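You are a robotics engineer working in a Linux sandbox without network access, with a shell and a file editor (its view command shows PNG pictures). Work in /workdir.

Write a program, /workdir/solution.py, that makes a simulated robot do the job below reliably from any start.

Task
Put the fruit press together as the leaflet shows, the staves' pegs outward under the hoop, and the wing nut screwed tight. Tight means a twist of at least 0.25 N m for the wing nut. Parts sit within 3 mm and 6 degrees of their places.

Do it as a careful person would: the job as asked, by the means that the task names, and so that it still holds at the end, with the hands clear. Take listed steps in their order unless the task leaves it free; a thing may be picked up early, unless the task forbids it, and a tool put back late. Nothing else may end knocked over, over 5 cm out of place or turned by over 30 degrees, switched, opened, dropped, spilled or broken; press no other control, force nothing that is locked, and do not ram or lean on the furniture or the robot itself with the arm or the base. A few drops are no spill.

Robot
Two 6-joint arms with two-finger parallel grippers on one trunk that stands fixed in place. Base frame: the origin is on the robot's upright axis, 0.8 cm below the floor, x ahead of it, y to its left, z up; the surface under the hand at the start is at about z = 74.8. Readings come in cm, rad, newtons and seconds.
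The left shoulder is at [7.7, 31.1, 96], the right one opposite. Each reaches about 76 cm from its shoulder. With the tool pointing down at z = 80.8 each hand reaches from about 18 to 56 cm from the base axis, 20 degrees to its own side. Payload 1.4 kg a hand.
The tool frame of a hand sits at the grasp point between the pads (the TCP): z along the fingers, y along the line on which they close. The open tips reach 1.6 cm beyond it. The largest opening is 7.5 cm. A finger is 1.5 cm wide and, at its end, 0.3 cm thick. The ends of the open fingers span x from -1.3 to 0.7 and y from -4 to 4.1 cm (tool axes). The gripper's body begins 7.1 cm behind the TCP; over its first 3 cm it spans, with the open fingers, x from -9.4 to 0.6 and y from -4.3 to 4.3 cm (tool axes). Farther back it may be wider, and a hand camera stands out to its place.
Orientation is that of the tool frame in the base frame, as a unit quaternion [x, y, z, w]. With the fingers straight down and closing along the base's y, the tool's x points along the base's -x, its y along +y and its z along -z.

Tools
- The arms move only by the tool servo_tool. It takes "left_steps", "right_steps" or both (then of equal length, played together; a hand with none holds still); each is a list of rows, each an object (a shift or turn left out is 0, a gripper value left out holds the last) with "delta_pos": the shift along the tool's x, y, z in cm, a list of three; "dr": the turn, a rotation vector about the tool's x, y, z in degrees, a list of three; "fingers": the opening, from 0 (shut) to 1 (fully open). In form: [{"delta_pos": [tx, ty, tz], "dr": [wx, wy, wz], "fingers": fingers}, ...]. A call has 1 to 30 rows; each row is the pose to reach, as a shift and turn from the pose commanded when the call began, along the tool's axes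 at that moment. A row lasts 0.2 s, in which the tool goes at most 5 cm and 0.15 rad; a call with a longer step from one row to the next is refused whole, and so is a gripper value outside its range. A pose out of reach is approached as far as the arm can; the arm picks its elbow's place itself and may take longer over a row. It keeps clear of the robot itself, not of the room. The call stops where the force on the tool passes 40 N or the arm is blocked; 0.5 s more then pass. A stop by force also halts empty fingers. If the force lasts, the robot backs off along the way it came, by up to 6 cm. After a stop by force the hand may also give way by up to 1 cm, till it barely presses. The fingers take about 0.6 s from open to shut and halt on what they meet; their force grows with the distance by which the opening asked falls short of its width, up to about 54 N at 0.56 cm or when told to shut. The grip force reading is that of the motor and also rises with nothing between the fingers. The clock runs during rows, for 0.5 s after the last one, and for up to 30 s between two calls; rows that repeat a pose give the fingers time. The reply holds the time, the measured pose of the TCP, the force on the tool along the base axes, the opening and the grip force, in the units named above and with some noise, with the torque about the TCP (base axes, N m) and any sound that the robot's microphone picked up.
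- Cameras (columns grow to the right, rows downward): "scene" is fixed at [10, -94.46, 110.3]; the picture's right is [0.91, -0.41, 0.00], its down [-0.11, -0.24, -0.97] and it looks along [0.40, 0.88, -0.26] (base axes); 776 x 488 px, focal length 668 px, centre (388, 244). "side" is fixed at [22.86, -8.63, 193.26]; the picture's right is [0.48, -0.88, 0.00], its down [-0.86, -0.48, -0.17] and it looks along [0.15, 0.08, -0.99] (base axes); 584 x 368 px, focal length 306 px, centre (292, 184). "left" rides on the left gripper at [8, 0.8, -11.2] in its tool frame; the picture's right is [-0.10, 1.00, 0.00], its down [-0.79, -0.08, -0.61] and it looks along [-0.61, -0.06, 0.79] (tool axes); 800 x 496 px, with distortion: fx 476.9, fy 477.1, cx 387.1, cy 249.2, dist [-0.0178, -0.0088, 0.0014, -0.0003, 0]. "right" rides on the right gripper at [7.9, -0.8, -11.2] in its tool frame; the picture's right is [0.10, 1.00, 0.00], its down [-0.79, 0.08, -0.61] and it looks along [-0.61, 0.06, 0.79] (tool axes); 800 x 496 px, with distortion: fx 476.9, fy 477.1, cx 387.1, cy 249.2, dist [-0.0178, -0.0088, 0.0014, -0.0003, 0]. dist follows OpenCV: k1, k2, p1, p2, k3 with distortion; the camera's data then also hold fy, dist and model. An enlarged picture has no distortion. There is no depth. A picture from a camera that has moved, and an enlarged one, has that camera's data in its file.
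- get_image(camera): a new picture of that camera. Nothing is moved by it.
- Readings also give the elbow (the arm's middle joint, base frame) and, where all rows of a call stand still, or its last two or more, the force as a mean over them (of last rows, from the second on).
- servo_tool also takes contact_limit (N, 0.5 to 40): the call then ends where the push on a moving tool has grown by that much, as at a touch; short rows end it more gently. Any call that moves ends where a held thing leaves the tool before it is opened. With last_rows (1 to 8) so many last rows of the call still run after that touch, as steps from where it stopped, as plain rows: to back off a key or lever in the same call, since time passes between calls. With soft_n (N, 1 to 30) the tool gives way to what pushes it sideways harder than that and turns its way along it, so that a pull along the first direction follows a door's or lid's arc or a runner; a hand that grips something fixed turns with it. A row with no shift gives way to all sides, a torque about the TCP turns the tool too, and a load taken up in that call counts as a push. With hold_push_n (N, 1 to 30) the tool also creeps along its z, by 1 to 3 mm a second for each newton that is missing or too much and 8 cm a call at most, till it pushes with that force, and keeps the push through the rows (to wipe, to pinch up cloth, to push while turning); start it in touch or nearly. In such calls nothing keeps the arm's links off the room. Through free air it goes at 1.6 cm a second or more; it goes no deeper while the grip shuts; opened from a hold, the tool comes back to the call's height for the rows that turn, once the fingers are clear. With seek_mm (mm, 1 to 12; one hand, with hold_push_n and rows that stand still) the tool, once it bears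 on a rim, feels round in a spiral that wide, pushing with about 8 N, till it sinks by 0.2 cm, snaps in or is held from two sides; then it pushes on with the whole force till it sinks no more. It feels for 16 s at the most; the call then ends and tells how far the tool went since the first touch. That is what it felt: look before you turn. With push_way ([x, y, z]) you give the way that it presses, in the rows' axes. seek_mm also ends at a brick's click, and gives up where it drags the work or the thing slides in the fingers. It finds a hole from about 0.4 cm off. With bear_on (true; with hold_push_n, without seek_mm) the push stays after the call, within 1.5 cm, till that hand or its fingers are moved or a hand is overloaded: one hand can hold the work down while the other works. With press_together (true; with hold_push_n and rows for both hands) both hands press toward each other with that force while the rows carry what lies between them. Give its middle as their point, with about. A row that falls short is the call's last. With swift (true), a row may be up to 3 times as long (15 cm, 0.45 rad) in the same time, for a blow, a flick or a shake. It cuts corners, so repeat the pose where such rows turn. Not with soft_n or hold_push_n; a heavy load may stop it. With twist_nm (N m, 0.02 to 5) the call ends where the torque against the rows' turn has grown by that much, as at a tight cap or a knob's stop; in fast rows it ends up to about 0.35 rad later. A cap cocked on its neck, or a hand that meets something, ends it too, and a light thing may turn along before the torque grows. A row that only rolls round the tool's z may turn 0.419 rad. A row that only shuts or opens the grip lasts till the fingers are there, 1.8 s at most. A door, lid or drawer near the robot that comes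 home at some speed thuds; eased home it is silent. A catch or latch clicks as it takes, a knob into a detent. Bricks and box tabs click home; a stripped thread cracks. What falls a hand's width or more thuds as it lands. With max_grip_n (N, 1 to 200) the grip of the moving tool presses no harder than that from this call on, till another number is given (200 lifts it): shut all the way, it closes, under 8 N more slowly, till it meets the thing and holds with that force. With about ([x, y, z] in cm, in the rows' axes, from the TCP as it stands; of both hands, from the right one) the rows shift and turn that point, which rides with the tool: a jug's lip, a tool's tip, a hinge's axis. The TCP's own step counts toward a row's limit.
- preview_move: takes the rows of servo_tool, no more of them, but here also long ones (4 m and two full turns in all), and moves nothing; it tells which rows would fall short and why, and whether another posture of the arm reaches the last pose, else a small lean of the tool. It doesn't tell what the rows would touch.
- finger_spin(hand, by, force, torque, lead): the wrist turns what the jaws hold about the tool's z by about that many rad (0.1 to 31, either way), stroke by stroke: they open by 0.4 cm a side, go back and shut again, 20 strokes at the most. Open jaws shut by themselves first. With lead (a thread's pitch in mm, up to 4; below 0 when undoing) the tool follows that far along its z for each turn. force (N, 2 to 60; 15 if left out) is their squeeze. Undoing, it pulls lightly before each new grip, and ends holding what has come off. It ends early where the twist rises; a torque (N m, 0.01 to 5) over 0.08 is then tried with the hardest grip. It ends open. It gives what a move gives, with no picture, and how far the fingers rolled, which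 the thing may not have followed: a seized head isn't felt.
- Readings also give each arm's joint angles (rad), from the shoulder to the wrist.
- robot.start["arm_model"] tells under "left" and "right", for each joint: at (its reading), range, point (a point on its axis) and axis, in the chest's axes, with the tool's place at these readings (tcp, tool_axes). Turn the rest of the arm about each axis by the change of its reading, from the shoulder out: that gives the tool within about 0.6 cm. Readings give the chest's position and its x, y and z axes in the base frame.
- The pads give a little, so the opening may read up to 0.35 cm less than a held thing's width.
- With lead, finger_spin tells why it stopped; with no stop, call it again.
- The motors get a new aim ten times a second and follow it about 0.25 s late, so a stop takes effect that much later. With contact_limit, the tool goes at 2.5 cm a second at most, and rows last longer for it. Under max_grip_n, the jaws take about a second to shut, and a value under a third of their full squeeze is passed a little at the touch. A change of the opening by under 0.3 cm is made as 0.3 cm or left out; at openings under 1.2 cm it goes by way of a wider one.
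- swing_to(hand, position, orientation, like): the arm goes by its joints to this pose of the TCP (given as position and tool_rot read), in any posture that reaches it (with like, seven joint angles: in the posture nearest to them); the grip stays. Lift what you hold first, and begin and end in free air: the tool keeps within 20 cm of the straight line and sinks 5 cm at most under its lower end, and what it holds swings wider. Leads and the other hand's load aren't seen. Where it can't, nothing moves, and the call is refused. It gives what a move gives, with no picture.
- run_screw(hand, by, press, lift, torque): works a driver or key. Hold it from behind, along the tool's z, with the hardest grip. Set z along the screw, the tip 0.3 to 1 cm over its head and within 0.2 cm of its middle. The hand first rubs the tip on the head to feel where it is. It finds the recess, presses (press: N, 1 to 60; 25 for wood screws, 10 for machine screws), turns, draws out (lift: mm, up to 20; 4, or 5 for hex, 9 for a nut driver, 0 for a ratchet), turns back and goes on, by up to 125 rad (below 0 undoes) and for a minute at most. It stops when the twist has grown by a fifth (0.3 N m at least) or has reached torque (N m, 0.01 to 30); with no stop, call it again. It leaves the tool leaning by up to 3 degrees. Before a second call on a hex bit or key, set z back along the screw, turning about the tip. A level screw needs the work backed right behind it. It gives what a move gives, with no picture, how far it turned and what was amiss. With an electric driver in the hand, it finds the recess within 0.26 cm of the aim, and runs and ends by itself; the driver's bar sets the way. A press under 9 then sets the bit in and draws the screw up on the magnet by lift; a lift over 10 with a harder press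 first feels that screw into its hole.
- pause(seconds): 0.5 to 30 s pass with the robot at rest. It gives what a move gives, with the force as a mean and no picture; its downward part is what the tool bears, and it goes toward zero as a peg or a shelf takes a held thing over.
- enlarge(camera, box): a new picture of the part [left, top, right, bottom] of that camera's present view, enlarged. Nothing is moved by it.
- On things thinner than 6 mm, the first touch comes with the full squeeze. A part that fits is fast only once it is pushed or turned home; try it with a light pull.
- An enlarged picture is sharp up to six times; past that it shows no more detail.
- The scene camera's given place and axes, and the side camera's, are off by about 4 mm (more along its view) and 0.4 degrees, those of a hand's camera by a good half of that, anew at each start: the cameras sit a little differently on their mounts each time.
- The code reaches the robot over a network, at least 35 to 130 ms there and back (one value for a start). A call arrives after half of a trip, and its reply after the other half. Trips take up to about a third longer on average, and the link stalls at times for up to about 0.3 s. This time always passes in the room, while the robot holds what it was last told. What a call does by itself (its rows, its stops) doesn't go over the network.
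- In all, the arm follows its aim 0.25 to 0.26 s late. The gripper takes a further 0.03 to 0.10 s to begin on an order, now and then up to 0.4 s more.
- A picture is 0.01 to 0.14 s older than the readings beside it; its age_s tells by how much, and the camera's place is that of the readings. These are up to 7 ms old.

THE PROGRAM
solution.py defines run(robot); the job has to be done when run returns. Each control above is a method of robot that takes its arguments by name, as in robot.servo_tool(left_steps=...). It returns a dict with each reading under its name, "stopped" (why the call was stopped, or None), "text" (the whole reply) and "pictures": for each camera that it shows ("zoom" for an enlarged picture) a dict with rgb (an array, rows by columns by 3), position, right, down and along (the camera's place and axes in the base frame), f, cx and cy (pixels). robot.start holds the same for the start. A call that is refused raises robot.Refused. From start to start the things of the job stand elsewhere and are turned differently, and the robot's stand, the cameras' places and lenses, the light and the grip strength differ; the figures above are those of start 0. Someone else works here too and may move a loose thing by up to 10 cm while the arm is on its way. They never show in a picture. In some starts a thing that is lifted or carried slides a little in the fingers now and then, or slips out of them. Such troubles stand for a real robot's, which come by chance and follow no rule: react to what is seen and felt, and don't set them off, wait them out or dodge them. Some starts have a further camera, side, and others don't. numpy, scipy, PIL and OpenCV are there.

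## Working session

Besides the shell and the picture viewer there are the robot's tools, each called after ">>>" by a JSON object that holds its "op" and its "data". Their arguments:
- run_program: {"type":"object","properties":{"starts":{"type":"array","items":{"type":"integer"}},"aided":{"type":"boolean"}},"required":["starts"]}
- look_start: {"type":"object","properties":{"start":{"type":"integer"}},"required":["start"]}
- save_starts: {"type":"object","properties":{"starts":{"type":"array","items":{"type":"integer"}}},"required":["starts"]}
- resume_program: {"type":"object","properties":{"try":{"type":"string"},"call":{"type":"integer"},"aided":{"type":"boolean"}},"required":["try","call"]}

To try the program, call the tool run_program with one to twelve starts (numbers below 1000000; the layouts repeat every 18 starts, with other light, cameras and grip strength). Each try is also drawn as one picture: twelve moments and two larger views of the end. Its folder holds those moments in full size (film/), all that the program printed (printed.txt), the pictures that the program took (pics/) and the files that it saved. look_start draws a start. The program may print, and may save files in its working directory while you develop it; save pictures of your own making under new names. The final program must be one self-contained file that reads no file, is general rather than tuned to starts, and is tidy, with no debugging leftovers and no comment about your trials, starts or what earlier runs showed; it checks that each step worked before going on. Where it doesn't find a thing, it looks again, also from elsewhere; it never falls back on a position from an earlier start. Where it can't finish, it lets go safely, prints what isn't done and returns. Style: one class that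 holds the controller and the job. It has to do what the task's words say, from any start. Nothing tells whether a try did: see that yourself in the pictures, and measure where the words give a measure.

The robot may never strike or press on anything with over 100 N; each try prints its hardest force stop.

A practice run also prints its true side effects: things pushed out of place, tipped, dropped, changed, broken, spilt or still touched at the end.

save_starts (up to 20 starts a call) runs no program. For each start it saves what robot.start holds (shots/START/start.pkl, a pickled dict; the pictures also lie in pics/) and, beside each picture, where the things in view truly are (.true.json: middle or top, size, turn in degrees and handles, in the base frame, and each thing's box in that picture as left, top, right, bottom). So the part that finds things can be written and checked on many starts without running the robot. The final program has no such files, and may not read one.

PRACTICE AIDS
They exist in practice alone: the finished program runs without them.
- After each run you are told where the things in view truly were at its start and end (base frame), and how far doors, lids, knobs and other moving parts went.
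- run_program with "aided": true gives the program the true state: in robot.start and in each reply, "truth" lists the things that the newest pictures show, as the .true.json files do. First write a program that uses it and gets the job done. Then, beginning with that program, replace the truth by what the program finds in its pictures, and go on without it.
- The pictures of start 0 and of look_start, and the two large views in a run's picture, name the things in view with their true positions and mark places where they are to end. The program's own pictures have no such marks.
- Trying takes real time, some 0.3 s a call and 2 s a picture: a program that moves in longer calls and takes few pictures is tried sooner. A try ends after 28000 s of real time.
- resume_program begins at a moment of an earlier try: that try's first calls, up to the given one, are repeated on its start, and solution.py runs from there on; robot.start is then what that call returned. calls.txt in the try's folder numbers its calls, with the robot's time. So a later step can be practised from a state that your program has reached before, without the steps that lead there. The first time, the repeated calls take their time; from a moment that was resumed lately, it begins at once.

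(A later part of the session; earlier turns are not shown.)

View /workdir/runs/037_start108/film.png

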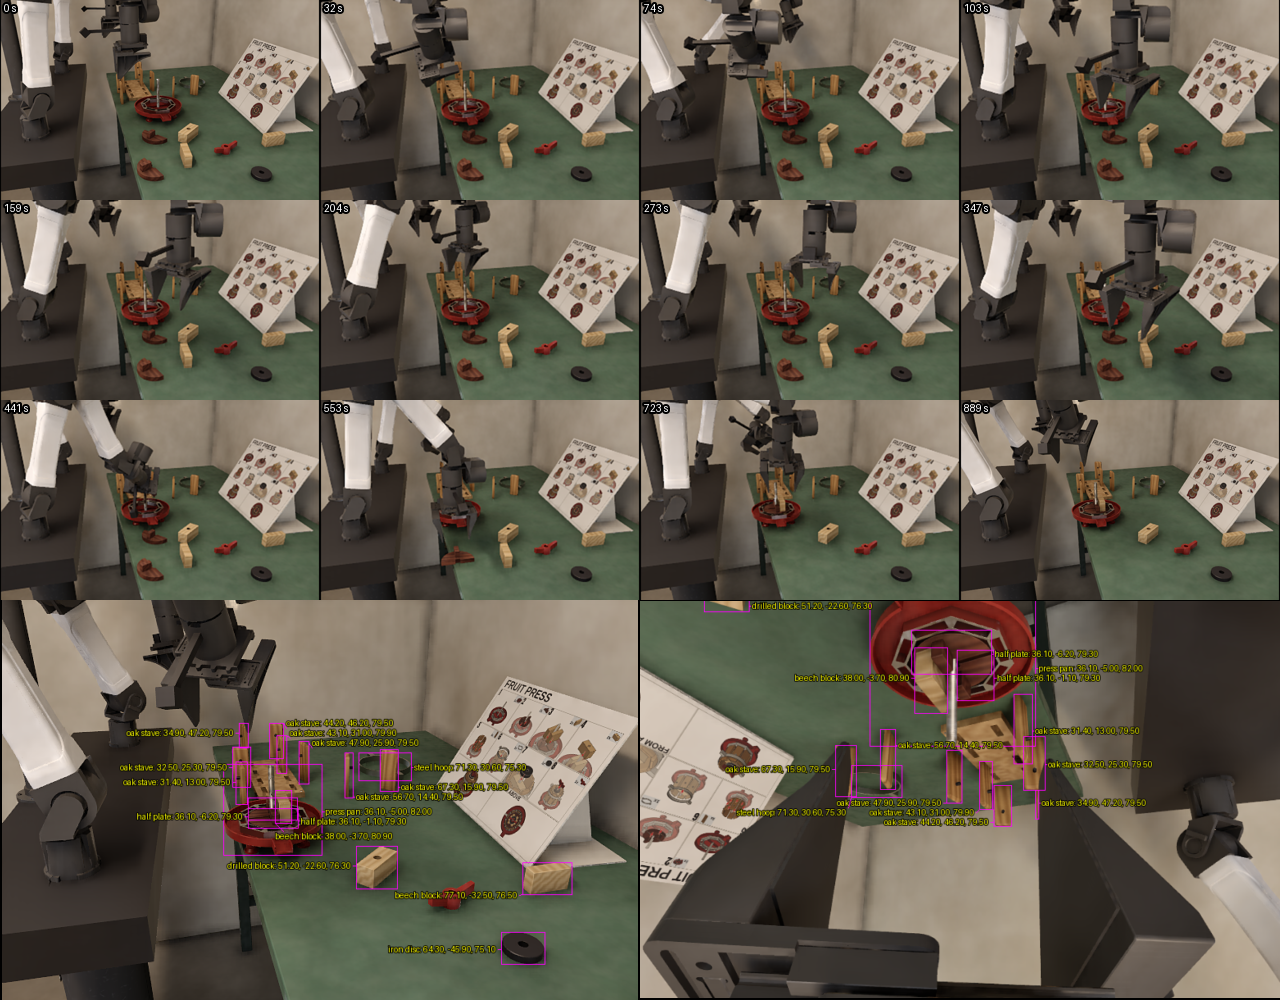

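```bash
cd /workdir && head -150 runs/037_start108/log.txt | cut -c1-170; ls runs/037_start108/dbg | head -3
```

```text
[0|0|0]   fingers left 0.79 [  7.84   0.68 -11.24]
[0|0|0]   fingers right 0.73 [  8.03  -0.91 -11.23]
[0|0|0]    fits []
[0|0|1]   pan guess (array([45.3, -1.2, -0.1]), np.float64(0.74)) [0. 0. 0.]
[0|0|1]    fits [('pan', 0.76, 0.5)]
[0|0|2]    route None 0.0 4.97 [5. 5.]
[5|1|2]    follow left [ 3. -1. -1.  2. 12. 11.] [  9. -23.  15. -19.  -9. -14.] [-0.14  0.06 -0.05]
[5|1|2]    route None 0.0 4.97 [5. 5.]
[7|2|2]    follow right [ 0.  5.  1. 11. -9. -2.] [  9.  23. -15. -20.   9. -14.] [-0.31 -0.08 -0.25]
[7|3|2]   fingers right 0.81 [  7.89  -0.73 -11.04]
[7|3|2]    fits [('pan', 0.15, 0.53)]
[7|3|3]   pan guess (array([39.1, -3.2, -0.4]), np.float64(0.87)) [45.4 -1.   0. ]
[7|3|3]    fits [('pan', 0.88, 0.33)]
[7|3|4]    route None 0.0 5.52 [5.5 5.5]
[15|4|4]    follow right [ 0. -0.  6.  1.  8.  3.] [  9.  22. -15.  20.  -9.  13.] [-0.02 -0.18 -0.17]
[15|5|4]   fingers right 0.76 [  7.88  -0.73 -11.04]
[15|5|4]    fits [('pan', 0.78, 0.54)]
[15|5|5]    route None 0.0 5.51 [5.5 5.5]
[17|6|5]    follow right [ 2. -4. -5. 13. 10.  0.] [ -9. -23.  15. -20.  -9. -14.] [ 0.01 -0.14  0.09]
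[17|7|5]   fingers right 0.79 [  7.88  -0.73 -11.03]
[17|7|5]    fits [('pan', 0.84, 0.49)]
[17|7|6]    route None 0.0 4.76 [4.8 4.8]
[24|9|6]    follow right [-1. -5. 11. -7.  3. -2.] [ -9.  22. -16.  20. -11. -14.] [-0.02 -0.13 -0.07]
[24|10|6]   fingers right 0.71 [  7.88  -0.74 -11.03]
[24|10|6]    fits [('pan', 0.8, 0.53)]
[24|10|7]    route None 0.0 4.8 [4.8 4.8]
[27|11|7]    follow right [-2.  3. -5.  8.  4.  2.] [ -9. -23.  15. -20. -11. -13.] [ 0.02 -0.15 -0.04]
[27|12|7]   fingers right 0.67 [  7.88  -0.74 -11.03]
[27|12|7]    fits [('pan', 0.79, 0.57)]
[27|12|8]    route None 0.0 4.82 [4.8 4.8]
[33|14|8]    follow right [-2. -5. -3.  3.  9. -7.] [ -9. -22.  13.  21. -11.  11.] [-0.06 -0.14 -0.  ]
[33|14|8]    route None 0.0 4.83 [4.8 4.8]
[36|15|8]    follow left [ 5. -1.  9.  6. -3. -1.] [  9.  23. -15. -19.   9.  13.] [-0.45  0.01 -0.28]
[36|16|8]   fingers left 0.58 [  7.96   0.82 -11.34]
[36|16|8]    fits [('pan', 0.37, 0.51)]
[36|16|9]   pan guess (array([39.5, -3.3, -0.6]), np.float64(0.77)) [42.5 -2.2  0. ]
[36|16|9]    fits [('pan', 0.76, 0.52)]
[36|16|10]    route None 0.0 5.14 [5.1 5.1]
[43|17|10]    follow left [ 2. -2.  4. -0. -7. -5.] [  9.  23. -17.  20.   9.  13.] [-0.19 -0.08  0.03]
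[43|18|10]   fingers left 0.79 [  7.95   0.82 -11.35]
[43|18|10]    fits [('pan', 0.84, 0.54)]
[43|18|11]    route None 0.0 5.19 [5.2 5.2]
[46|19|11]    follow left [ 1.  9. -0.  4. -9.  2.] [  9. -23.  15. -20.   9.  13.] [-0.19 -0.07 -0.39]
[46|20|11]   fingers left 0.74 [  7.95   0.81 -11.34]
[46|20|11]    fits [('pan', 0.86, 0.51)]
[46|20|12]    route None 0.0 4.99 [5. 5.]
[49|21|12]    follow left [ 1.  1. -4.  8.  9.  3.] [ -9. -23.  15. -19.  -9. -14.] [ 0.07  0.09 -0.06]
[49|22|12]   fingers left 0.75 [  7.96   0.81 -11.35]
[49|22|12]    fits [('pan', 0.84, 0.46)]
[49|22|13]    route None 0.0 4.75 [4.8 4.8]
[53|23|13]    follow left [ 5. -3.  6. -6. -3.  1.] [  9. -23. -18.  20.   9. -15.] [-0.15 -0.11 -0.09]
[53|24|13]   fingers left 0.74 [  7.95   0.8  -11.35]
[53|24|13]    fits [('pan', 0.82, 0.51)]
[53|24|14]    route None 0.0 4.11 [4.7 4.1]
[57|25|14]    follow left [-3.  4.  5. -3.  4. -1.] [ -9.  24. -19.  21.  -9.  13.] [-0.12  0.08 -0.2 ]
[57|26|14]   sweep left [33. 49.] 11.4
[57|26|14]    fits []
[57|26|15]    route None 0.0 3.75 [4.  4.7]
[62|27|15]    follow left [-3. -3. -3.  1. -4.  1.] [ -8. -23.  15.  22.  10.  14.] [0.03 0.02 0.17]
[62|28|15]   sweep left [26. 49.] 5.8
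[62|28|15]    fits []
[62|28|16]    route None 0.0 4.73 [4.7 4.7]
[66|29|16]    follow left [ 2.  6.  3. -2. -2. -1.] [  8.  23. -20.  22.  10. -15.] [-0.03 -0.07 -0.16]
[66|30|16]   sweep left [28. 29.] 5.4
[66|30|16]    fits []
[66|30|17]    route None 0.0 4.73 [4.7 4.7]
[70|31|17]    follow left [5. 7. 0. 1. 9. 5.] [  8.  22.  15. -20.  -9. -15.] [-0.03  0.06 -0.1 ]
[70|32|17]   sweep left [22. 19.] 3.0
[70|32|17]    fits [('pan', 0.71, 0.21)]
[70|32|18]    route None 0.0 4.14 [4.7 4.1]
[73|33|18]    follow left [ -5. -16.  16.  -6.   8.  -2.] [ -9.  20. -20. -19.   4.  13.] [-0.3   0.29  0.28]
[73|34|18]   sweep left [60. 50.] 2.8
[73|34|18]    fits []
[73|34|19]    route None 0.0 3.6 [3.9 4.8]
[77|35|19]    follow left [-2.  2. -1.  6. -7. -0.] [ -8. -23.  15. -20.  10.  13.] [-0.08 -0.08 -0.03]
[77|36|19]   sweep left [40. 51.] 2.1
[77|36|19]    fits []
[77|36|20]    route None 0.0 4.75 [4.8 4.8]
[81|37|20]    follow left [ 0. -4.  4. -2.  4.  1.] [ -8. -23.  15.  22. -11. -16.] [-0.07  0.03 -0.01]
[81|38|20]   sweep left [32. 40.] 1.3
[81|38|20]    fits [('pan', 0.72, 0.16)]
[81|38|21]    route None 0.0 4.73 [4.7 4.7]
[84|39|21]    follow left [ 4. -4.  4. -4. -2.  2.] [  6.  22. -22.  22.  12.  13.] [-0.12 -0.15  0.05]
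[84|40|21]   sweep left [41.  2.] 0.8
[84|40|21]    fits [('pan', 0.84, 0.54)]
[84|40|22]    route None 0.0 4.74 [4.7 4.7]
[88|41|22]    follow left [ 4. -7. -0.  2.  4.  5.] [  7. -23.  15.  23. -11. -16.] [-0.08  0.04  0.14]
[88|42|22]   sweep left [21. 16.] 0.6
[88|42|22]    fits [('pan', 0.76, 0.26)]
[88|42|23]    route None 0.0 4.77 [4.8 4.8]
[91|43|23]    follow left [  1.   4. -13.  -1.   0.   0.] [  6.  23. -23. -20.  12.  13.] [ 0.18 -0.24  0.15]
[91|44|23]   sweep left [41.  2.] 0.6
[91|44|23]    fits [('pan', 0.84, 0.53)]
[91|44|24]    route None 0.0 4.74 [4.7 4.7]
[94|45|24]    follow left [ 2. -7. -2.  4. 10.  2.] [ -7. -23.  15.  23. -11. -17.] [-0.15  0.07  0.1 ]
[94|45|24]    route None 0.0 4.82 [4.8 4.8]
[98|46|24]    follow right [-2. -2.  4.  2. -6.  0.] [ -9.  23. -18.  21.  11.  13.] [-0.09  0.1   0.01]
[98|47|24]   sweep right [ 44. -50.] 6.5
[98|47|24]    fits []
[98|47|25]    route None 0.0 4.82 [4.8 4.8]
[102|48|25]    follow right [-1.  6. -3.  5.  4.  0.] [  9. -23.  15. -19. -11. -14.] [-0.09 -0.08 -0.1 ]
[102|49|25]   sweep right [ 40. -39.] 3.7
[102|49|25]    fits [('pan', 0.76, 0.19)]
[102|49|26]    route None 0.0 4.23 [4.8 4.2]
[105|50|26]    follow right [ 1. -4.  4.  4. -5.  3.] [ -9.  24. -19. -20.  12.  13.] [-0.1   0.16  0.03]
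[105|51|26]   sweep right [ 61. -58.] 2.0
[105|51|26]    fits []
[105|51|27]    route 0.25 0.0 3.81 [4.3 4.2]
[109|52|27]    follow right [ 1. -6.  2.  1.  5. -5.] [ -9. -23.  15. -20. -11. -14.] [-0.12 -0.01  0.08]
[109|53|27]   sweep right [ 35. -55.] 1.3
[109|53|27]    fits []
[109|54|28]   sweep right [ 21. -27.] 1.0
[109|54|28]    fits []
[109|54|29]    route None 0.0 4.21 [4.2 4.8]
[112|55|29]    follow right [ 3.  1.  5. -3.  1.  5.] [  9.  24. -20.  21. -12.  13.] [-0.08  0.06 -0.15]
[112|56|29]   sweep right [42. -6.] 0.9
[112|56|29]    fits [('pan', 0.83, 0.56)]
[112|56|30]    route None 0.0 4.83 [4.8 4.8]
[117|57|30]    follow right [ 1. -7. -6.  3. -3.  2.] [ -9. -22.  15. -20.  13.  13.] [0.07 0.04 0.25]
[117|58|30]   sweep right [ 23. -38.] 0.7
[117|58|30]    fits []
[117|58|31]    route None 0.0 4.83 [4.8 4.8]
[121|59|31]    follow right [1. 2. 0. 4. 3. 3.] [  9.  24. -21.  21. -12. -13.] [-0.06 -0.05 -0.08]
[121|60|31]   sweep right [42. -6.] 0.7
[121|60|31]    fits [('pan', 0.81, 0.55)]
[121|61|32]   sweep right [ 20. -20.] 0.6
[121|61|32]    fits [('pan', 0.82, 0.55)]
[121|61|33]    route None 0.0 4.82 [4.8 4.8]
[125|62|33]    follow right [  5. -10.  -5.  -6.  13.  17.] [-10. -21.  14.  21. -12. -14.] [-0.06 -0.14  0.28]
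[125|63|33]    fits [('pan', 0.15, 0.47)]
[125|64|34]    fits [('pan', 0.19, 0.47)]
[125|65|35]    fits [('pan', 0.12, 0.34)]
[125|66|36]    fits [('pan', 0.81, 0.62)]
[125|67|37]    fits [('pan', 0.77, 0.14)]
[125|68|38]    fits []
[7|68|39]    fits [('pan', 0.81, 0.35)]
[15|68|40]    fits [('pan', 0.78, 0.53)]
[17|68|41]    fits [('pan', 0.79, 0.49)]
[24|68|42]    fits [('pan', 0.79, 0.54)]
[27|68|43]    fits [('pan', 0.81, 0.53)]
[36|68|44]    fits [('pan', 0.74, 0.52)]
[43|68|45]    fits [('pan', 0.8, 0.53)]
[46|68|46]    fits [('pan', 0.81, 0.53)]
[49|68|47]    fits [('pan', 0.79, 0.46)]
[53|68|48]    fits [('pan', 0.78, 0.51)]
[57|68|49]    fits []
[62|68|50]    fits []
[66|68|51]    fits []
[70|68|52]    fits [('pan', 0.72, 0.21)]
[73|68|53]    fits []
001.jpg
002.jpg
003.jpg
```

```bash
cd /workdir && cat src/h_find.py
```

```text
    # ------------------------------------------------------------ finding

    def prepare(self, views, *left_out):
        """Draws into views all that is known, so that a search attends to the rest."""
        known = [thing for thing in self.known()
                 if not among(thing, left_out) and not among(thing.parent, left_out)]
        for view in views:
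            view.drawing = render(view, view.robot + known, blank(view))

    def laden(self, kind):
        """A kind as it now looks: the pan with the parts that ride in it."""
        riders = [part for part in self.things if part.parent is self.pan and not part.lost]
        return altered(kind, riders=riders) if kind is PAN else kind

    def likely_poses(self, kind, views, stances, count):
        """Where the colours in prepared views speak for a kind, in one of some stances."""
        top = np.nanmin([np.max([apply(stance, kind.outline)[:, 2] for stance in stances]) + 1, 16])
        volume = volume_of(kind.stuff, views, self.table > -12, top)
        return guesses_for(kind, volume, stances, count)

    def guesses(self, kind, views, frames, spread):
        """Fits of a kind that begin at some frames, each to the prepared views that show it best."""
        guesses = []
        for frame in frames:
            near = [guess.views for guess in guesses if apart(guess.pose, frame)[0] < 3]
            near.append(best_views(SimpleNamespace(kind=kind, pose=frame), views, 5))
            guesses.append(try_out(self.laden(kind), frame, near[0], np.diag(spread)))
        return sorted(guesses, key=lambda guess: -guess.merit)

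    def search(self, kind, views, anyhow=False):
        """Looks in views for the lost things of a kind, upright on the table or lying anyhow."""
        lost = [thing for thing in self.of_kind(kind) if thing.lost]
        if not lost:
            return
        self.prepare(views)
        wanted, stances = len(lost), turned_round(kind.rests[:None if anyhow else 1], kind.size)
        guesses = self.guesses(kind, views, self.likely_poses(kind, views, stances, 3 * wanted + 6),
                               [0.7, 0.7, 0.3, 0.02, 0.02, min(0.25, 1.2 / kind.size)])
        if anyhow:
            hunches = [thing.pose @ turn(angle) for thing in lost if thing.parent
                       for angle in circle(16 if kind is NUT else 2)]
            guesses += self.guesses(kind, views, hunches, 1.5 * DROP + SHIFT * (0, 0, 0, 0, 0, 3))
            frames = self.likely_poses(kind, views, ANYHOW, 3 * wanted + 20)
            frames += [thing.pose for thing in lost]
            guesses += [altered(guess, merit=0.85 * guess.merit)
                        for guess in self.guesses(kind, views, frames, [0.6] * 3 + [0.15] * 3)]
        for guess in sorted(guesses, key=lambda guess: -guess.merit):
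            self.note("  guess", kind.name, guess.pose[:3, 3].round(1), round(heading(guess.pose[:, 0]) / DEG), guess.pose[2, :3].round(1), round(guess.support, 2), round(guess.merit, 2), guess.spread[3, 3], level=2) if lost and guess.support > 0.45 else None  # DEV
            if lost and 0.38 < guess.support < 0.7 and self.has_room(guess):
                guess = try_around(guess.kind, guess.pose, guess.views, guess.spread)
                self.note("  guess better", kind.name, guess.pose[:3, 3].round(1), round(heading(guess.pose[:, 0]) / DEG), guess.pose[2, :3].round(1), round(guess.support, 2), round(guess.merit, 2), level=2)  # DEV
            if lost and guess.support > FOUND and guess.merit > 0.08 and self.has_room(guess):
                thing = lost.pop(np.argmin([apart(thing.pose, guess.pose)[0] for thing in lost]))
                self.attach(thing, self.pan if self.in_pan(guess) else None, guess.pose,
                            guess.spread.diagonal() / 2)
                thing.lost, thing.peg = False, 0
                thing.support = guess.support, guess.merit  # DEV
        if len(lost) < wanted:
            self.refresh()
            self.search(kind, views, anyhow)

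    def doubled(self, thing):
        return any(other is not thing and not other.lost and apart(thing.pose, other.pose)[0] < 1.8
                   for other in self.of_kind(thing.kind))

    def has_room(self, guess):
        others = self.scenery(*self.arms)
        sunk = apply(guess.pose, guess.kind.outline)[:, 2].min() < -0.8
        return not (sunk or self.doubled(guess) or any(overlaps(guess, other) for other in others))

    def turns_of(self, thing, views, count):
        """Fits of a thing turned to some directions, beginning with its present one."""
        self.prepare(views, thing)
        views, spread = best_views(thing, views, 8 // count + 5), np.diag([0.3, 0.3, 0.2, 0.02, 0.02, 0.15])
        return [try_out(self.laden(thing.kind), thing.pose @ turn(angle), views, spread)
                for angle in circle(count)]

    def check_spout(self, views):
        """Tells from views which way the pan's spout points."""
        pan, best = self.pan, max(self.turns_of(self.pan, views, 16), key=lambda guess: guess.merit)
        pan.local = pan.local @ turn(heading((inverse(pan.pose) @ best.pose)[:, 0]))
        self.loosen(pan, [0, 0, 0, 0, 0, 0.05])
        self.refresh()

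    def check_peg(self, stave, views):
        """Weighs up on which side views show a stave's peg, and turns the stave round if need be."""
        own, other = self.turns_of(stave, views, 2)
        stave.peg = min(stave.peg, 1) + own.peg - other.peg
        self.note("  peg", round(own.peg, 2), round(other.peg, 2), round(stave.peg, 2), level=int(stave.peg > 0))  # DEV
        if stave.peg < 0:
            stave.local, stave.peg = stave.local @ turn(np.pi), -stave.peg
            self.refresh()

    def find_fingers(self, arm, view):
        """Learns from the fingers' outline how a camera sits on its hand."""
        edges = visible_edges(view, self.draw(view), arm)
        keep = ~edges.own.all(1) & (edges.points[:, 2] > -4.6)
        fit = self.match(view, arm, altered(edges, **{
            key: getattr(edges, key)[keep] for key in ("points", "across", "stuffs", "own")}))
        self.note("  fingers", arm.name, round(fit.support, 2), arm.camera.local[:3, 3].round(2), level=2)  # DEV
        if fit.support > FOUND:
            self.learn(fit)

    def find_pan(self, view):
        """Finds the pan in a view, however far off it was thought to be. Tells if it is known."""
        pan = self.pan
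        self.observe(view)
        if not pan.lost and (not pan.fit or pan.fit.support > 0.65):
            return True
        self.prepare([view], pan)
        frames = self.likely_poses(PAN, [view], turned_round(PAN.rests, 5), 9)
        guesses = [try_around(guess.kind, guess.pose, [view], guess.spread)
                   for guess in self.guesses(PAN, [view], frames, [1, 1, 0.7, 0.05, 0.05, 0.25])[:2]]
        guess = max(guesses, key=lambda guess: guess.merit, default=None)
        self.note("  pan guess", guess and (guess.pose[:3, 3].round(1), round(guess.support, 2)), pan.pose[:3, 3].round(1))  # DEV
        if guess and guess.support > FOUND:
            if pan.lost:
                self.attach(pan, None, pose(guess.pose[:3, 3] * (1, 1, 0)), [3, 3, 0.01, 0.001, 0.001, 0])
                pan.lost = False
            self.take_over(view, guess.pose)
            self.observe(view)
        return not pan.lost

    def take_over(self, view, frame):
        """Learns that a view shows the pan at frame: the camera is off, or the pan has been moved."""
        pan, rough = self.pan, np.diag([4.0] * 3 + [0] * 3)
        step = np.r_[frame[:3, 3] - pan.pose[:3, 3], 0, 0, 0]
        if step @ np.linalg.solve(np.eye(6) + rough @ self.against(pan, view.camera)[0], rough @ step) > 12:
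            self.loosen(pan, [5, 5, 0, 0, 0, 0])
        pan.local = pan.local @ turn((heading((inverse(pan.pose) @ frame)[:, 0]) + np.pi / 8)
                                     % (np.pi / 4) - np.pi / 8)
        self.loosen(pan, [0, 0, 0, 0, 0, 0.15])
        doubt, ties = self.against(pan, view.camera)
        self.learn(SimpleNamespace(information=rough, pull=rough @ step, doubt=doubt, ties=ties))

    def circle_round(self, arm, point, count):
        """Views of a point from several postures, one after the other."""
        self.park(self.other(arm))
        earlier = []
        for _ in range(count):
            yield self.look(arm, point, earlier)
            earlier.append(arm.joints)

    def sweep(self, arm, earlier=()):
        """Views of an arm's half of the table, each of what the views before it show least."""
        self.park(self.other(arm))
        spots = SPOTS + 4 * UP
        ahead, aside, _ = np.moveaxis(spots - self.middle, -1, 0)
        wanted = 4.0 * (np.abs(ahead + 2) < 24) * (np.abs(arm.side * aside + 30) < 30) * (spots[..., 0] > 16)
        for _ in range(12):
            self.prepare(earlier)
            wanted = np.maximum(wanted - sum(in_sight(view, spots)[1] for view in earlier), 0)
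            lack = ndimage.gaussian_filter(wanted ** 2, 6 / CELL, mode="constant")
            if lack.max() < 0.5:
                break
            spot = spots.reshape(-1, 3)[lack.argmax()]
            wanted -= 0.5 * (length(spots - spot) < 8)
            earlier = [self.look(arm, spot + self.chance.uniform(-2, 2, 3), [arm.joints])]
            self.note("  sweep", arm.name, spot[:2].round(), lack.max().round(1), level=2)  # DEV
            yield from earlier

    def from_outside(self, points):
        """Views of points by the cameras that stand in the room."""
        for name in sorted(self.cameras.keys() - {arm.name for arm in self.arms}):
            yield from filter(None, (self.close_up(name, point, 32) for point in points))

    def observed(self, views):
        result = []
        for view in views:
            self.observe(view)
            result.append(view)
        return result

    def review(self, views):
        """Goes over views again, for the sake of the things that were found in them."""
        now = self.reply
        for view in views:
            self.read(view.reply)
            self.observe(view)
        self.read(now)

    def overview(self):
        for arm in self.arms:
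            self.park(arm)
        return self.observed(self.from_outside([self.middle + (0, y, 4) for y in (0, -32, 32)]))

    def survey(self):
        """Learns the arms' errors on the pan, then finds all other things."""
        pan, start = self.pan, self.robot.start["pictures"]
        for arm in self.arms:
            self.find_fingers(arm, self.view_of(arm.name, start[arm.name]))
        first = (self.view_of(name, start[name]) for name in ("scene", "side") if name in start)
        if not any(map(self.find_pan, itertools.chain(first, *map(self.sweep, self.arms)))):
            raise Stuck("the pan can't be found")
        self.middle, views = pan.pose[:3, 3], []
        self.space = self.middle + FIRST_SPACE
        for arm in self.arms[::-1]:
            for view in self.circle_round(arm, apply(pan.pose, UP * 4), 5):
                self.find_fingers(arm, view)
                self.find_pan(view)
                if not views:
                    self.check_spout([view])
                views.append(view)
        for arm in self.arms:
            views += self.observed(self.sweep(arm, views))
        views += self.overview()
        self.check_spout(views)
        self.review(views)
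        self.prepare(views)
        self.table = table_top(views)
        self.keep("survey", views)  # DEV
        for kind in (RACK, LEAFLET, STAVE, DRILLED, BLOCK, PLATE, HOOP, DISC, NUT, RACK):
            self.search(kind, views)
        self.review(views)
        for stave in self.of_kind(STAVE):
            self.check_peg(stave, views)
        edges = SPOTS[0, self.table[cell_of(self.middle)[0]] > -1, 1]
        self.space[0, 1:] = min(self.space[0, 1], *edges), -0.4
        self.space[1, 1] = max(self.space[1, 1], *edges)

    def find_lost(self):
        """Finds the parts that aren't where they were thought. Tells whether there were any."""
        parts = [thing for thing in self.things if len(thing.kind.grips.gaps)]
        for part in parts:
            steady = part.parent is None or part.parent is self.pan and not self.pan.unseen
            part.lost |= steady and (part.unseen > 1 + bool(part.parent) or self.doubled(part))
        lost = [part for part in parts if part.lost]
        for part in lost:
            if part.lost:
                self.find_again(part)
        return bool(lost)

    def find_again(self, thing):
        """Looks for a lost part around its last place, then from elsewhere and all over."""
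        kind, arm, point, views = thing.kind, self.nearer_arm(thing.pose), thing.pose[:3, 3] * (1, 1, 0.3), []
        self.note("LOOK FOR", kind.name, point.round(), thing.unseen, level=0)  # DEV
        tours = [self.circle_round(arm, point, 3), self.circle_round(self.other(arm), point, 2)]
        for tour in tours * bool(point.any()) + [self.sweep(arm), self.sweep(self.other(arm))]:
            views += self.observed(tour) + self.observed(self.from_outside([point]))
            self.keep("look", views)  # DEV
            sought = [part for part in self.of_kind(kind) if part.lost]
            self.search(kind, views, anyhow=kind is not PAN)
            for part in sought:
                if not part.lost:
                    self.review(best_views(part, views, 4))
                    if kind is STAVE:
                        self.check_peg(part, views)
                    elif kind is PAN:
                        self.check_spout(views)
            if not thing.lost:
                self.note("  found", thing.pose[:3, 3].round(1), thing.pose[2, :3].round(2), np.round(thing.support, 2), level=0)  # DEV
                return
        raise Stuck(f"a {kind.name} can't be found")
```

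View /workdir/runs/037_start97/film.png

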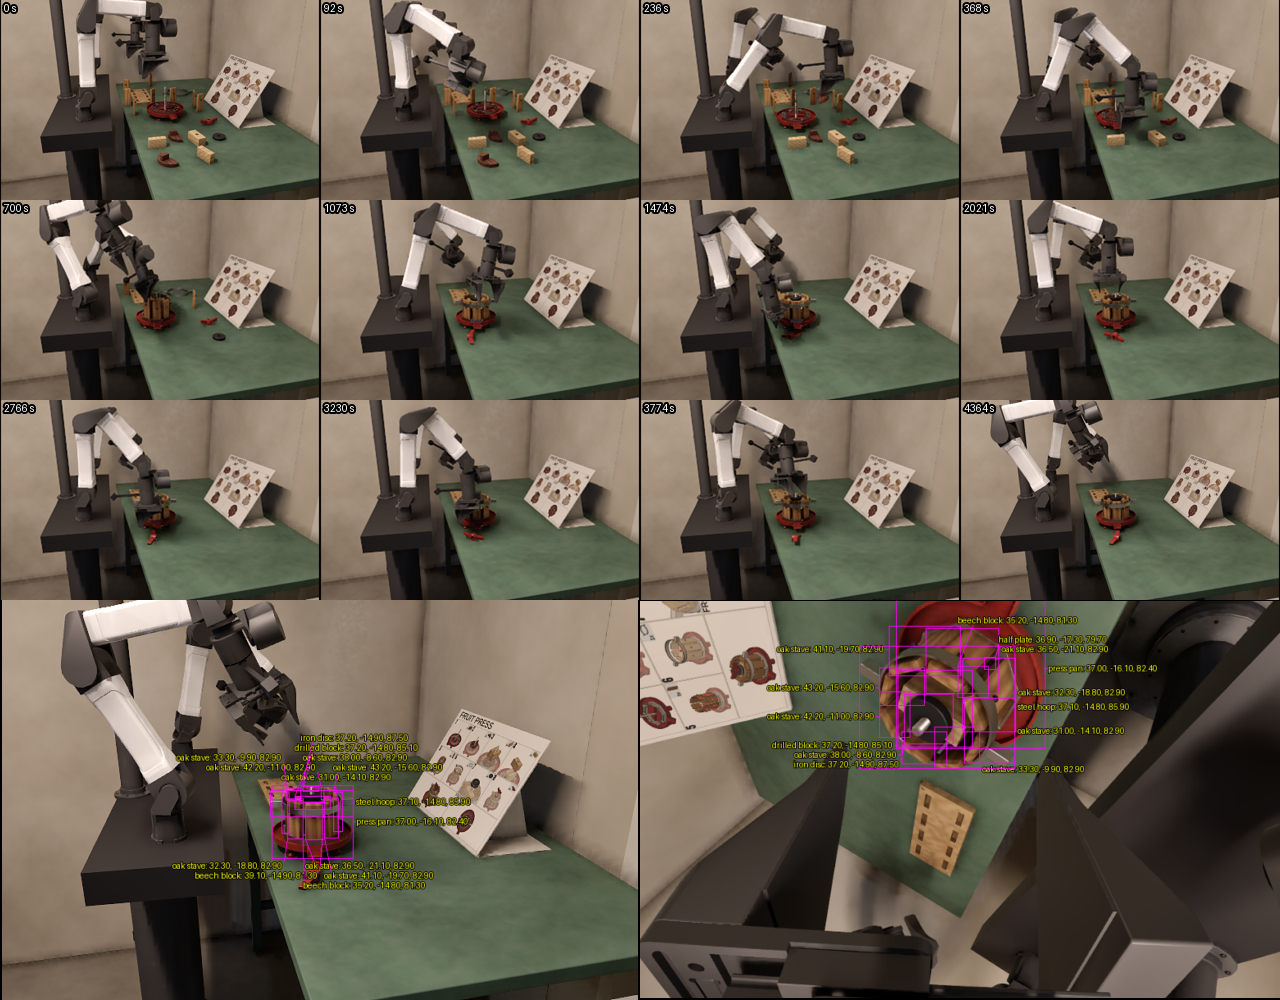

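```bash
cd /workdir && grep -v "^\[[0-9|]*\]   " runs/037_start97/log.txt | cut -c1-200 | awk '!/nudge wing nut|out of reach/ || c++<6' | head -120; tail -22 runs/037_start108/log.txt | grep -v "~~\|\^\^" | cut -c1-150
```

```text
[139|73|108] CHECKPOINT after survey 73
[139|73|108] pan [43. -6.] shift [-4. -2.  0.] 42.0 [84.]
[180|78|109] drag [('r', [43.0, -6.0], 60, 1.2), ('r', [39.0, -8.0], 60, 1.2)]
[213|92|117] pan [ 37. -14.] shift [0. 0. 0.] 35.0 [35.]
[213|92|117] CHECKPOINT after draw_pan_near 92
[213|92|117] CHECKPOINT before half plate 92
[213|92|117] plan half plate 6.3 [('r', [34.0, -49.0], 10, 1.4), ('r', [37.0, -12.0], 10, 1.4)]
[257|117|126] plan half plate 8.2 [('r', [42.0, -31.0], 30, 1.4), ('r', [37.0, -17.0], 30, 1.4)]
[302|150|138] CHECKPOINT before beech block 150
[302|150|138] plan beech block 5.8 [('r', [33.0, -38.0], 1, 2.2), ('r', [39.0, -15.0], 0, 2.2)]
[336|175|147] plan beech block 10.0 [('r', [49.0, -50.0], 1, 2.2), ('r', [34.0, -36.0], 0, 2.2), ('r', [34.0, -36.0], 0, 2.2), ('r', [35.0, -14.0], 0, 2.2)]
[365|192|151] plan beech block 5.8 [('r', [33.0, -36.0], 1, 2.2), ('r', [35.0, -14.0], 0, 2.2)]
[398|218|160] plan beech block 8.3 [('r', [35.0, -14.0], 0, 2.2), ('r', [35.0, -14.0], 0, 2.2)]
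[427|242|169] CHECKPOINT before drilled block 242
[427|242|169] plan drilled block 4.3 [('r', [50.0, -37.0], 1, 3.4), ('r', [37.0, -14.0], 0, 3.4)]
[459|265|178] CHECKPOINT before stave 265
[459|265|178] plan stave 5.9 [('r', [28.0, -2.0], 0, 1.0), ('r', [41.0, -11.0], 0, 1.0)]
[492|289|187] plan stave 7.0 [('r', [39.0, 9.0], 20, 1.0), ('r', [43.0, -15.0], 20, 1.0)]
[531|318|199] plan stave 6.4 [('r', [25.0, 12.0], 10, 1.0), ('r', [38.0, -9.0], 10, 1.0)]
[592|356|211] plan stave 8.1 [('r', [62.0, -4.0], 40, 1.0), ('r', [41.0, -19.0], 40, 1.0)]
[632|384|220] plan stave 9.2 [('r', [51.0, 9.0], 40, 1.0), ('r', [36.0, -20.0], 40, 1.0)]
[668|410|229] plan stave 8.9 [('l', [43.0, 47.0], 30, 1.0), ('l', [32.0, -18.0], 30, 1.0)]
[710|437|238] plan stave 7.1 [('l', [26.0, 32.0], 20, 1.0), ('l', [31.0, -14.0], 20, 1.0)]
[745|462|247] plan stave 15.4 [('r', [60.0, 2.0], 60, 1.0), ('r', [52.0, -41.0], 60, 1.0), ('r', [52.0, -41.0], 10, 1.0), ('r', [33.0, -10.0], 10, 1.0)]
[783|482|251] plan stave 6.2 [('r', [52.0, -41.0], 10, 1.0), ('r', [33.0, -10.0], 10, 1.0)]
[816|505|260] CHECKPOINT before hoop 505
[816|505|260] plan hoop 9.5 [('l', [58.0, 29.0], 30, 1.4), ('l', [37.0, -14.0], 30, 1.4)]
[861|536|272] CHECKPOINT before disc 536
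[861|536|272] plan disc 6.6 [('r', [61.0, -35.0], 20, 5.4), ('r', [37.0, -14.0], 20, 5.4)]
[900|562|281] CHECKPOINT after build_up 562
[900|562|281] nut [  24.75   -3.34    1.5    -0.19   -0.32 -161.  ] False
[900|562|281] plan wing nut 6.1 [('r', [61.0, -21.0], 20, 2.8), ('r', [37.0, -14.0], 20, 2.8)]
[916|572|283] STOPPED stopped in row 1 (right hand): the held thing left the tool; the commanded pose is now the measured one [] [0.17 1.16 0.66 0.97 1.68 0.39]
[916|572|283] SLIPPED wing nut [ 61.1 -20.5   6.1]
[916|572|283] LOOK FOR wing nut [ 61. -21.   2.] 0
[916|572|283] swing right
[927|581|288] CHECKPOINT look 581
[927|581|292] nut [23.09 -8.25  1.38 90.88 -5.86 13.89] False
[927|581|292] tow wing nut 5.3 [('r', [59.0, -25.0], 18, 2.568542975146457), ('r', [48.0, -26.0], 18, 2.568542975146457)]
[954|591|293] LOOK FOR wing nut [ 48. -26.   0.] 0
[964|599|298] CHECKPOINT look 599
[964|599|302] nut [ 12.88 -10.42   1.38  90.73  -0.61  19.09] False
[964|599|302] tow wing nut 5.7 [('r', [49.0, -26.0], 24, 2.374436267976666), ('r', [39.0, -31.0], 24, 2.374436267976666)]
[990|607|304] LOOK FOR wing nut [ 39. -31.   0.] 0
[999|615|309] CHECKPOINT look 615
[999|615|313] nut [  3.66 -16.27   1.37  91.16  -1.26  18.46] False
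[999|615|313] tow wing nut 11.6 [('r', [39.0, -31.0], 17, 2.6277681265043924), ('r', [32.0, -31.0], 17, 2.6277681265043924)]
[1022|624|314] LOOK FOR wing nut [ 32. -31.   0.] 0
[1031|632|319] CHECKPOINT look 632
[1031|632|323] nut [ -3.69 -16.86   1.41  90.94  -7.28  12.34] False
[1031|632|323] nudge wing nut [ 1.5 -2.2  0.  -0.   0.   1.3] [ 0.23  0.15  2.68  0.21  1.62 -1.47]
[1064|641|324] LOOK FOR wing nut [ 33. -33.   0.] 0
[1072|649|329] CHECKPOINT look 649
[1072|649|333] nut [ -3.05 -17.34   1.36  79.51  57.35  74.56] False
[1072|649|333] nudge wing nut [ 2.   0.6  0.  -0.  -0.   1. ] [-0.39  0.3   2.46  0.38  1.57  1.6 ]
[1100|657|335] LOOK FOR wing nut [ 34. -31.   0.] 0
[1109|665|340] CHECKPOINT look 665
[1109|665|344] nut [ -2.09 -16.73   1.39  40.68 110.67 120.49] False
[1109|665|344] nudge wing nut [ 0.2 -2.6  0.  -0.  -0.   1.3] [-0.02  0.27  2.38  0.37  1.57  0.6 ]
[1134|672|345] LOOK FOR wing nut [ 33. -33.   0.] 0
[1143|680|350] CHECKPOINT look 680
[1143|680|354] nut [ -2.51 -18.55   1.37 -75.31 -49.49  31.79] False
[1143|680|354] nudge wing nut [ 2.6 -0.3  0.  -0.  -0.   1.3] [-0.04  0.24  2.54  0.26  1.57 -0.92]
[1167|687|355] LOOK FOR wing nut [ 35. -33.   0.] 0
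[1176|695|360] CHECKPOINT look 695
[1176|695|364] nut [  0.33 -18.78   1.39 -33.64 -99.42  87.3 ] False
[1176|695|364] nudge wing nut [ 2.1  0.2  0.  -0.   0.  -1. ] [-0.31  0.15  2.63  0.17  1.47  1.67]
[1204|703|365] LOOK FOR wing nut [ 37. -33.   0.] 0
[1213|711|370] CHECKPOINT look 711
[1213|711|374] nut [  1.62 -18.18   1.41 -71.61 -57.41  40.38] False
[1213|711|374] nudge wing nut [ 2.6  0.3  0.  -0.  -0.   1.3] [-0.39  0.24  2.61  0.09  1.51  1.86]
[1248|721|375] LOOK FOR wing nut [ 39. -32.   0.] 0
[1257|729|380] CHECKPOINT look 729
[1257|729|384] nut [  2.18 -18.29   1.4  -56.49 -79.09  63.61] False
[1257|729|384] tow wing nut 13.2 [('r', [37.0, -33.0], 19, 5.7086933101647865), ('r', [33.0, -34.0], 19, 5.7086933101647865)]
[1285|739|385] LOOK FOR wing nut [ 33. -34.   0.] 0
[1294|747|390] CHECKPOINT look 747
[1303|748|390] swing left
[1313|756|394] CHECKPOINT look 756
[1313|756|398] nut [ -1.32 -17.77   1.36  91.03  -1.49  18.53] False
[1347|765|399] LOOK FOR wing nut [ 35. -34.   0.] 0
[1355|773|404] CHECKPOINT look 773
[1355|773|408] nut [ -0.71 -17.9    1.39  88.14  33.84  51.89] False
[1380|780|409] LOOK FOR wing nut [ 37. -32.   0.] 0
[1389|788|414] CHECKPOINT look 788
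[1389|788|418] nut [  1.62 -17.55   1.4   57.69  93.81 106.48] False
[1389|788|418] tow wing nut 16.6 [('r', [37.0, -32.0], 17, 5.875042989861875), ('r', [34.0, -35.0], 17, 5.875042989861875)]
[1415|798|419] LOOK FOR wing nut [ 33. -35.   0.] 0
[1424|806|424] CHECKPOINT look 806
[1424|806|428] nut [ -0.65 -19.37   1.39 -87.71  -5.37 -14.69] False
[1424|806|428] tow wing nut 14.6 [('r', [34.0, -34.0], 21, 2.4911145641142163), ('r', [32.0, -30.0], 21, 2.4911145641142163)]
[1450|816|429] LOOK FOR wing nut [ 32. -30.   0.] 0
[1460|824|434] CHECKPOINT look 824
[1460|824|438] nut [ -2.96 -16.16   1.37 -88.46   7.89 -28.32] False
[1489|833|439] LOOK FOR wing nut [ 33. -29.   0.] 0
[1499|841|444] CHECKPOINT look 841
[1499|841|448] nut [ -2.24 -16.56   1.38  53.6   97.11 110.03] False
[1524|849|449] LOOK FOR wing nut [ 31. -31.   0.] 0
[1533|857|454] CHECKPOINT look 857
[1533|857|458] nut [ -3.3  -17.34   1.37  78.89  59.26  76.34] False
[1564|866|460] LOOK FOR wing nut [ 34. -31.   0.] 0
[1573|874|465] CHECKPOINT look 874
[1573|874|469] nut [ -2.34 -16.73   1.41  37.28 114.17 122.77] False
[1598|881|470] LOOK FOR wing nut [ 33. -33.   0.] 0
[1607|889|475] CHECKPOINT look 889
[1607|889|479] nut [ -2.78 -18.45   1.37 -75.81 -48.34  30.68] False
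[1630|896|480] LOOK FOR wing nut [ 35. -33.   0.] 0
[1640|904|485] CHECKPOINT look 904
[1640|904|489] nut [  0.37 -18.71   1.41 -36.8  -97.38  84.45] False
[1663|911|490] LOOK FOR wing nut [ 37. -33.   0.] 0
[1672|919|495] CHECKPOINT look 919
[1672|919|499] nut [  1.07 -18.27   1.37 -66.55 -66.33  49.4 ] False
[1705|928|500] LOOK FOR wing nut [ 38. -32.   0.] 0
[1714|936|505] CHECKPOINT look 936
[1714|936|509] nut [  1.31 -18.19   1.36 -60.53 -73.59  58.  ] False
[1738|942|510] STOPPED stopped in row 13 (right hand): the force on the tool passed its limit at 42 N (the readings are from after the stop); the commanded pose is now the measured one [] [-0.47  0.27
[1740|943|510] STOPPED stopped in row 9 (right hand): the force on the tool passed its limit at 43 N (the readings are from after the stop); the commanded pose is now the measured one [] [-0.46  0.28 
[1740|943|510] swing right
[1743|945|510] LOOK FOR wing nut [ 38. -32.   0.] 0
[1752|953|515] CHECKPOINT look 953
[888|448|342]   sweep left [24. 37.] 1.9
[888|448|342]    fits []
[888|449|343]    fits [('rac', 0.1, 0.16), ('dri', 0.07, 0.41), ('sta', 0.48, 0.73), ('sta', 0.21, 0.75)]
[888|450|344]    fits [('sta', 0.05, 0.76), ('sta', 0.03, 0.72)]
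[888|450|345] CHECKPOINT look 450
[888|450|345]   guess pan [31.6 -4.9 -0.1] 138 [0. 0. 1.] 0.64 0.57 0.02
[888|450|345]   guess better pan [31.5 -4.9 -0.1] 138 [0. 0. 1.] 0.64 0.58
[888|450|345]    fits [('pan', 0.78, 0.39), ('rac', 0.08, 0.14), ('dri', 0.07, 0.41), ('sta', 0.48, 0.73), ('sta', 0.08, 0.41)]
[825|450|346]    fits [('pan', 0.78, 0.39), ('rac', 0.08, 0.14), ('dri', 0.07, 0.41), ('sta', 0.49, 0.73), ('sta', 0.19, 0.79), ('sta', 0.07, 0.4)]
[761|450|347]    fits [('pan', 0.77, 0.39), ('rac', 0.08, 0.14), ('dri', 0.08, 0.41), ('sta', 0.46, 0.73), ('sta', 0.08, 0.4)]
[747|450|348]    fits [('pan', 0.78, 0.39), ('rac', 0.08, 0.14), ('dri', 0.07, 0.41), ('sta', 0.48, 0.73), ('sta', 0.08, 0.4)]
[888|450|349]   found [31.5 -4.9 -0. ] [-0.01 -0.    1.  ] [0.64 0.58]
[888|450|349] LOOK FOR stave [68. 16.  1.] 2
  File "solution.py", line 1302, in clearance
    low, high = middles.min((0, 1)), middles.max((0, 1))
    return umr_minimum(a, axis, None, out, keepdims, initial, where)
ValueError: zero-size array to reduction operation minimum which has no identity

[888|450|349] END real 1093 cpu 198
```

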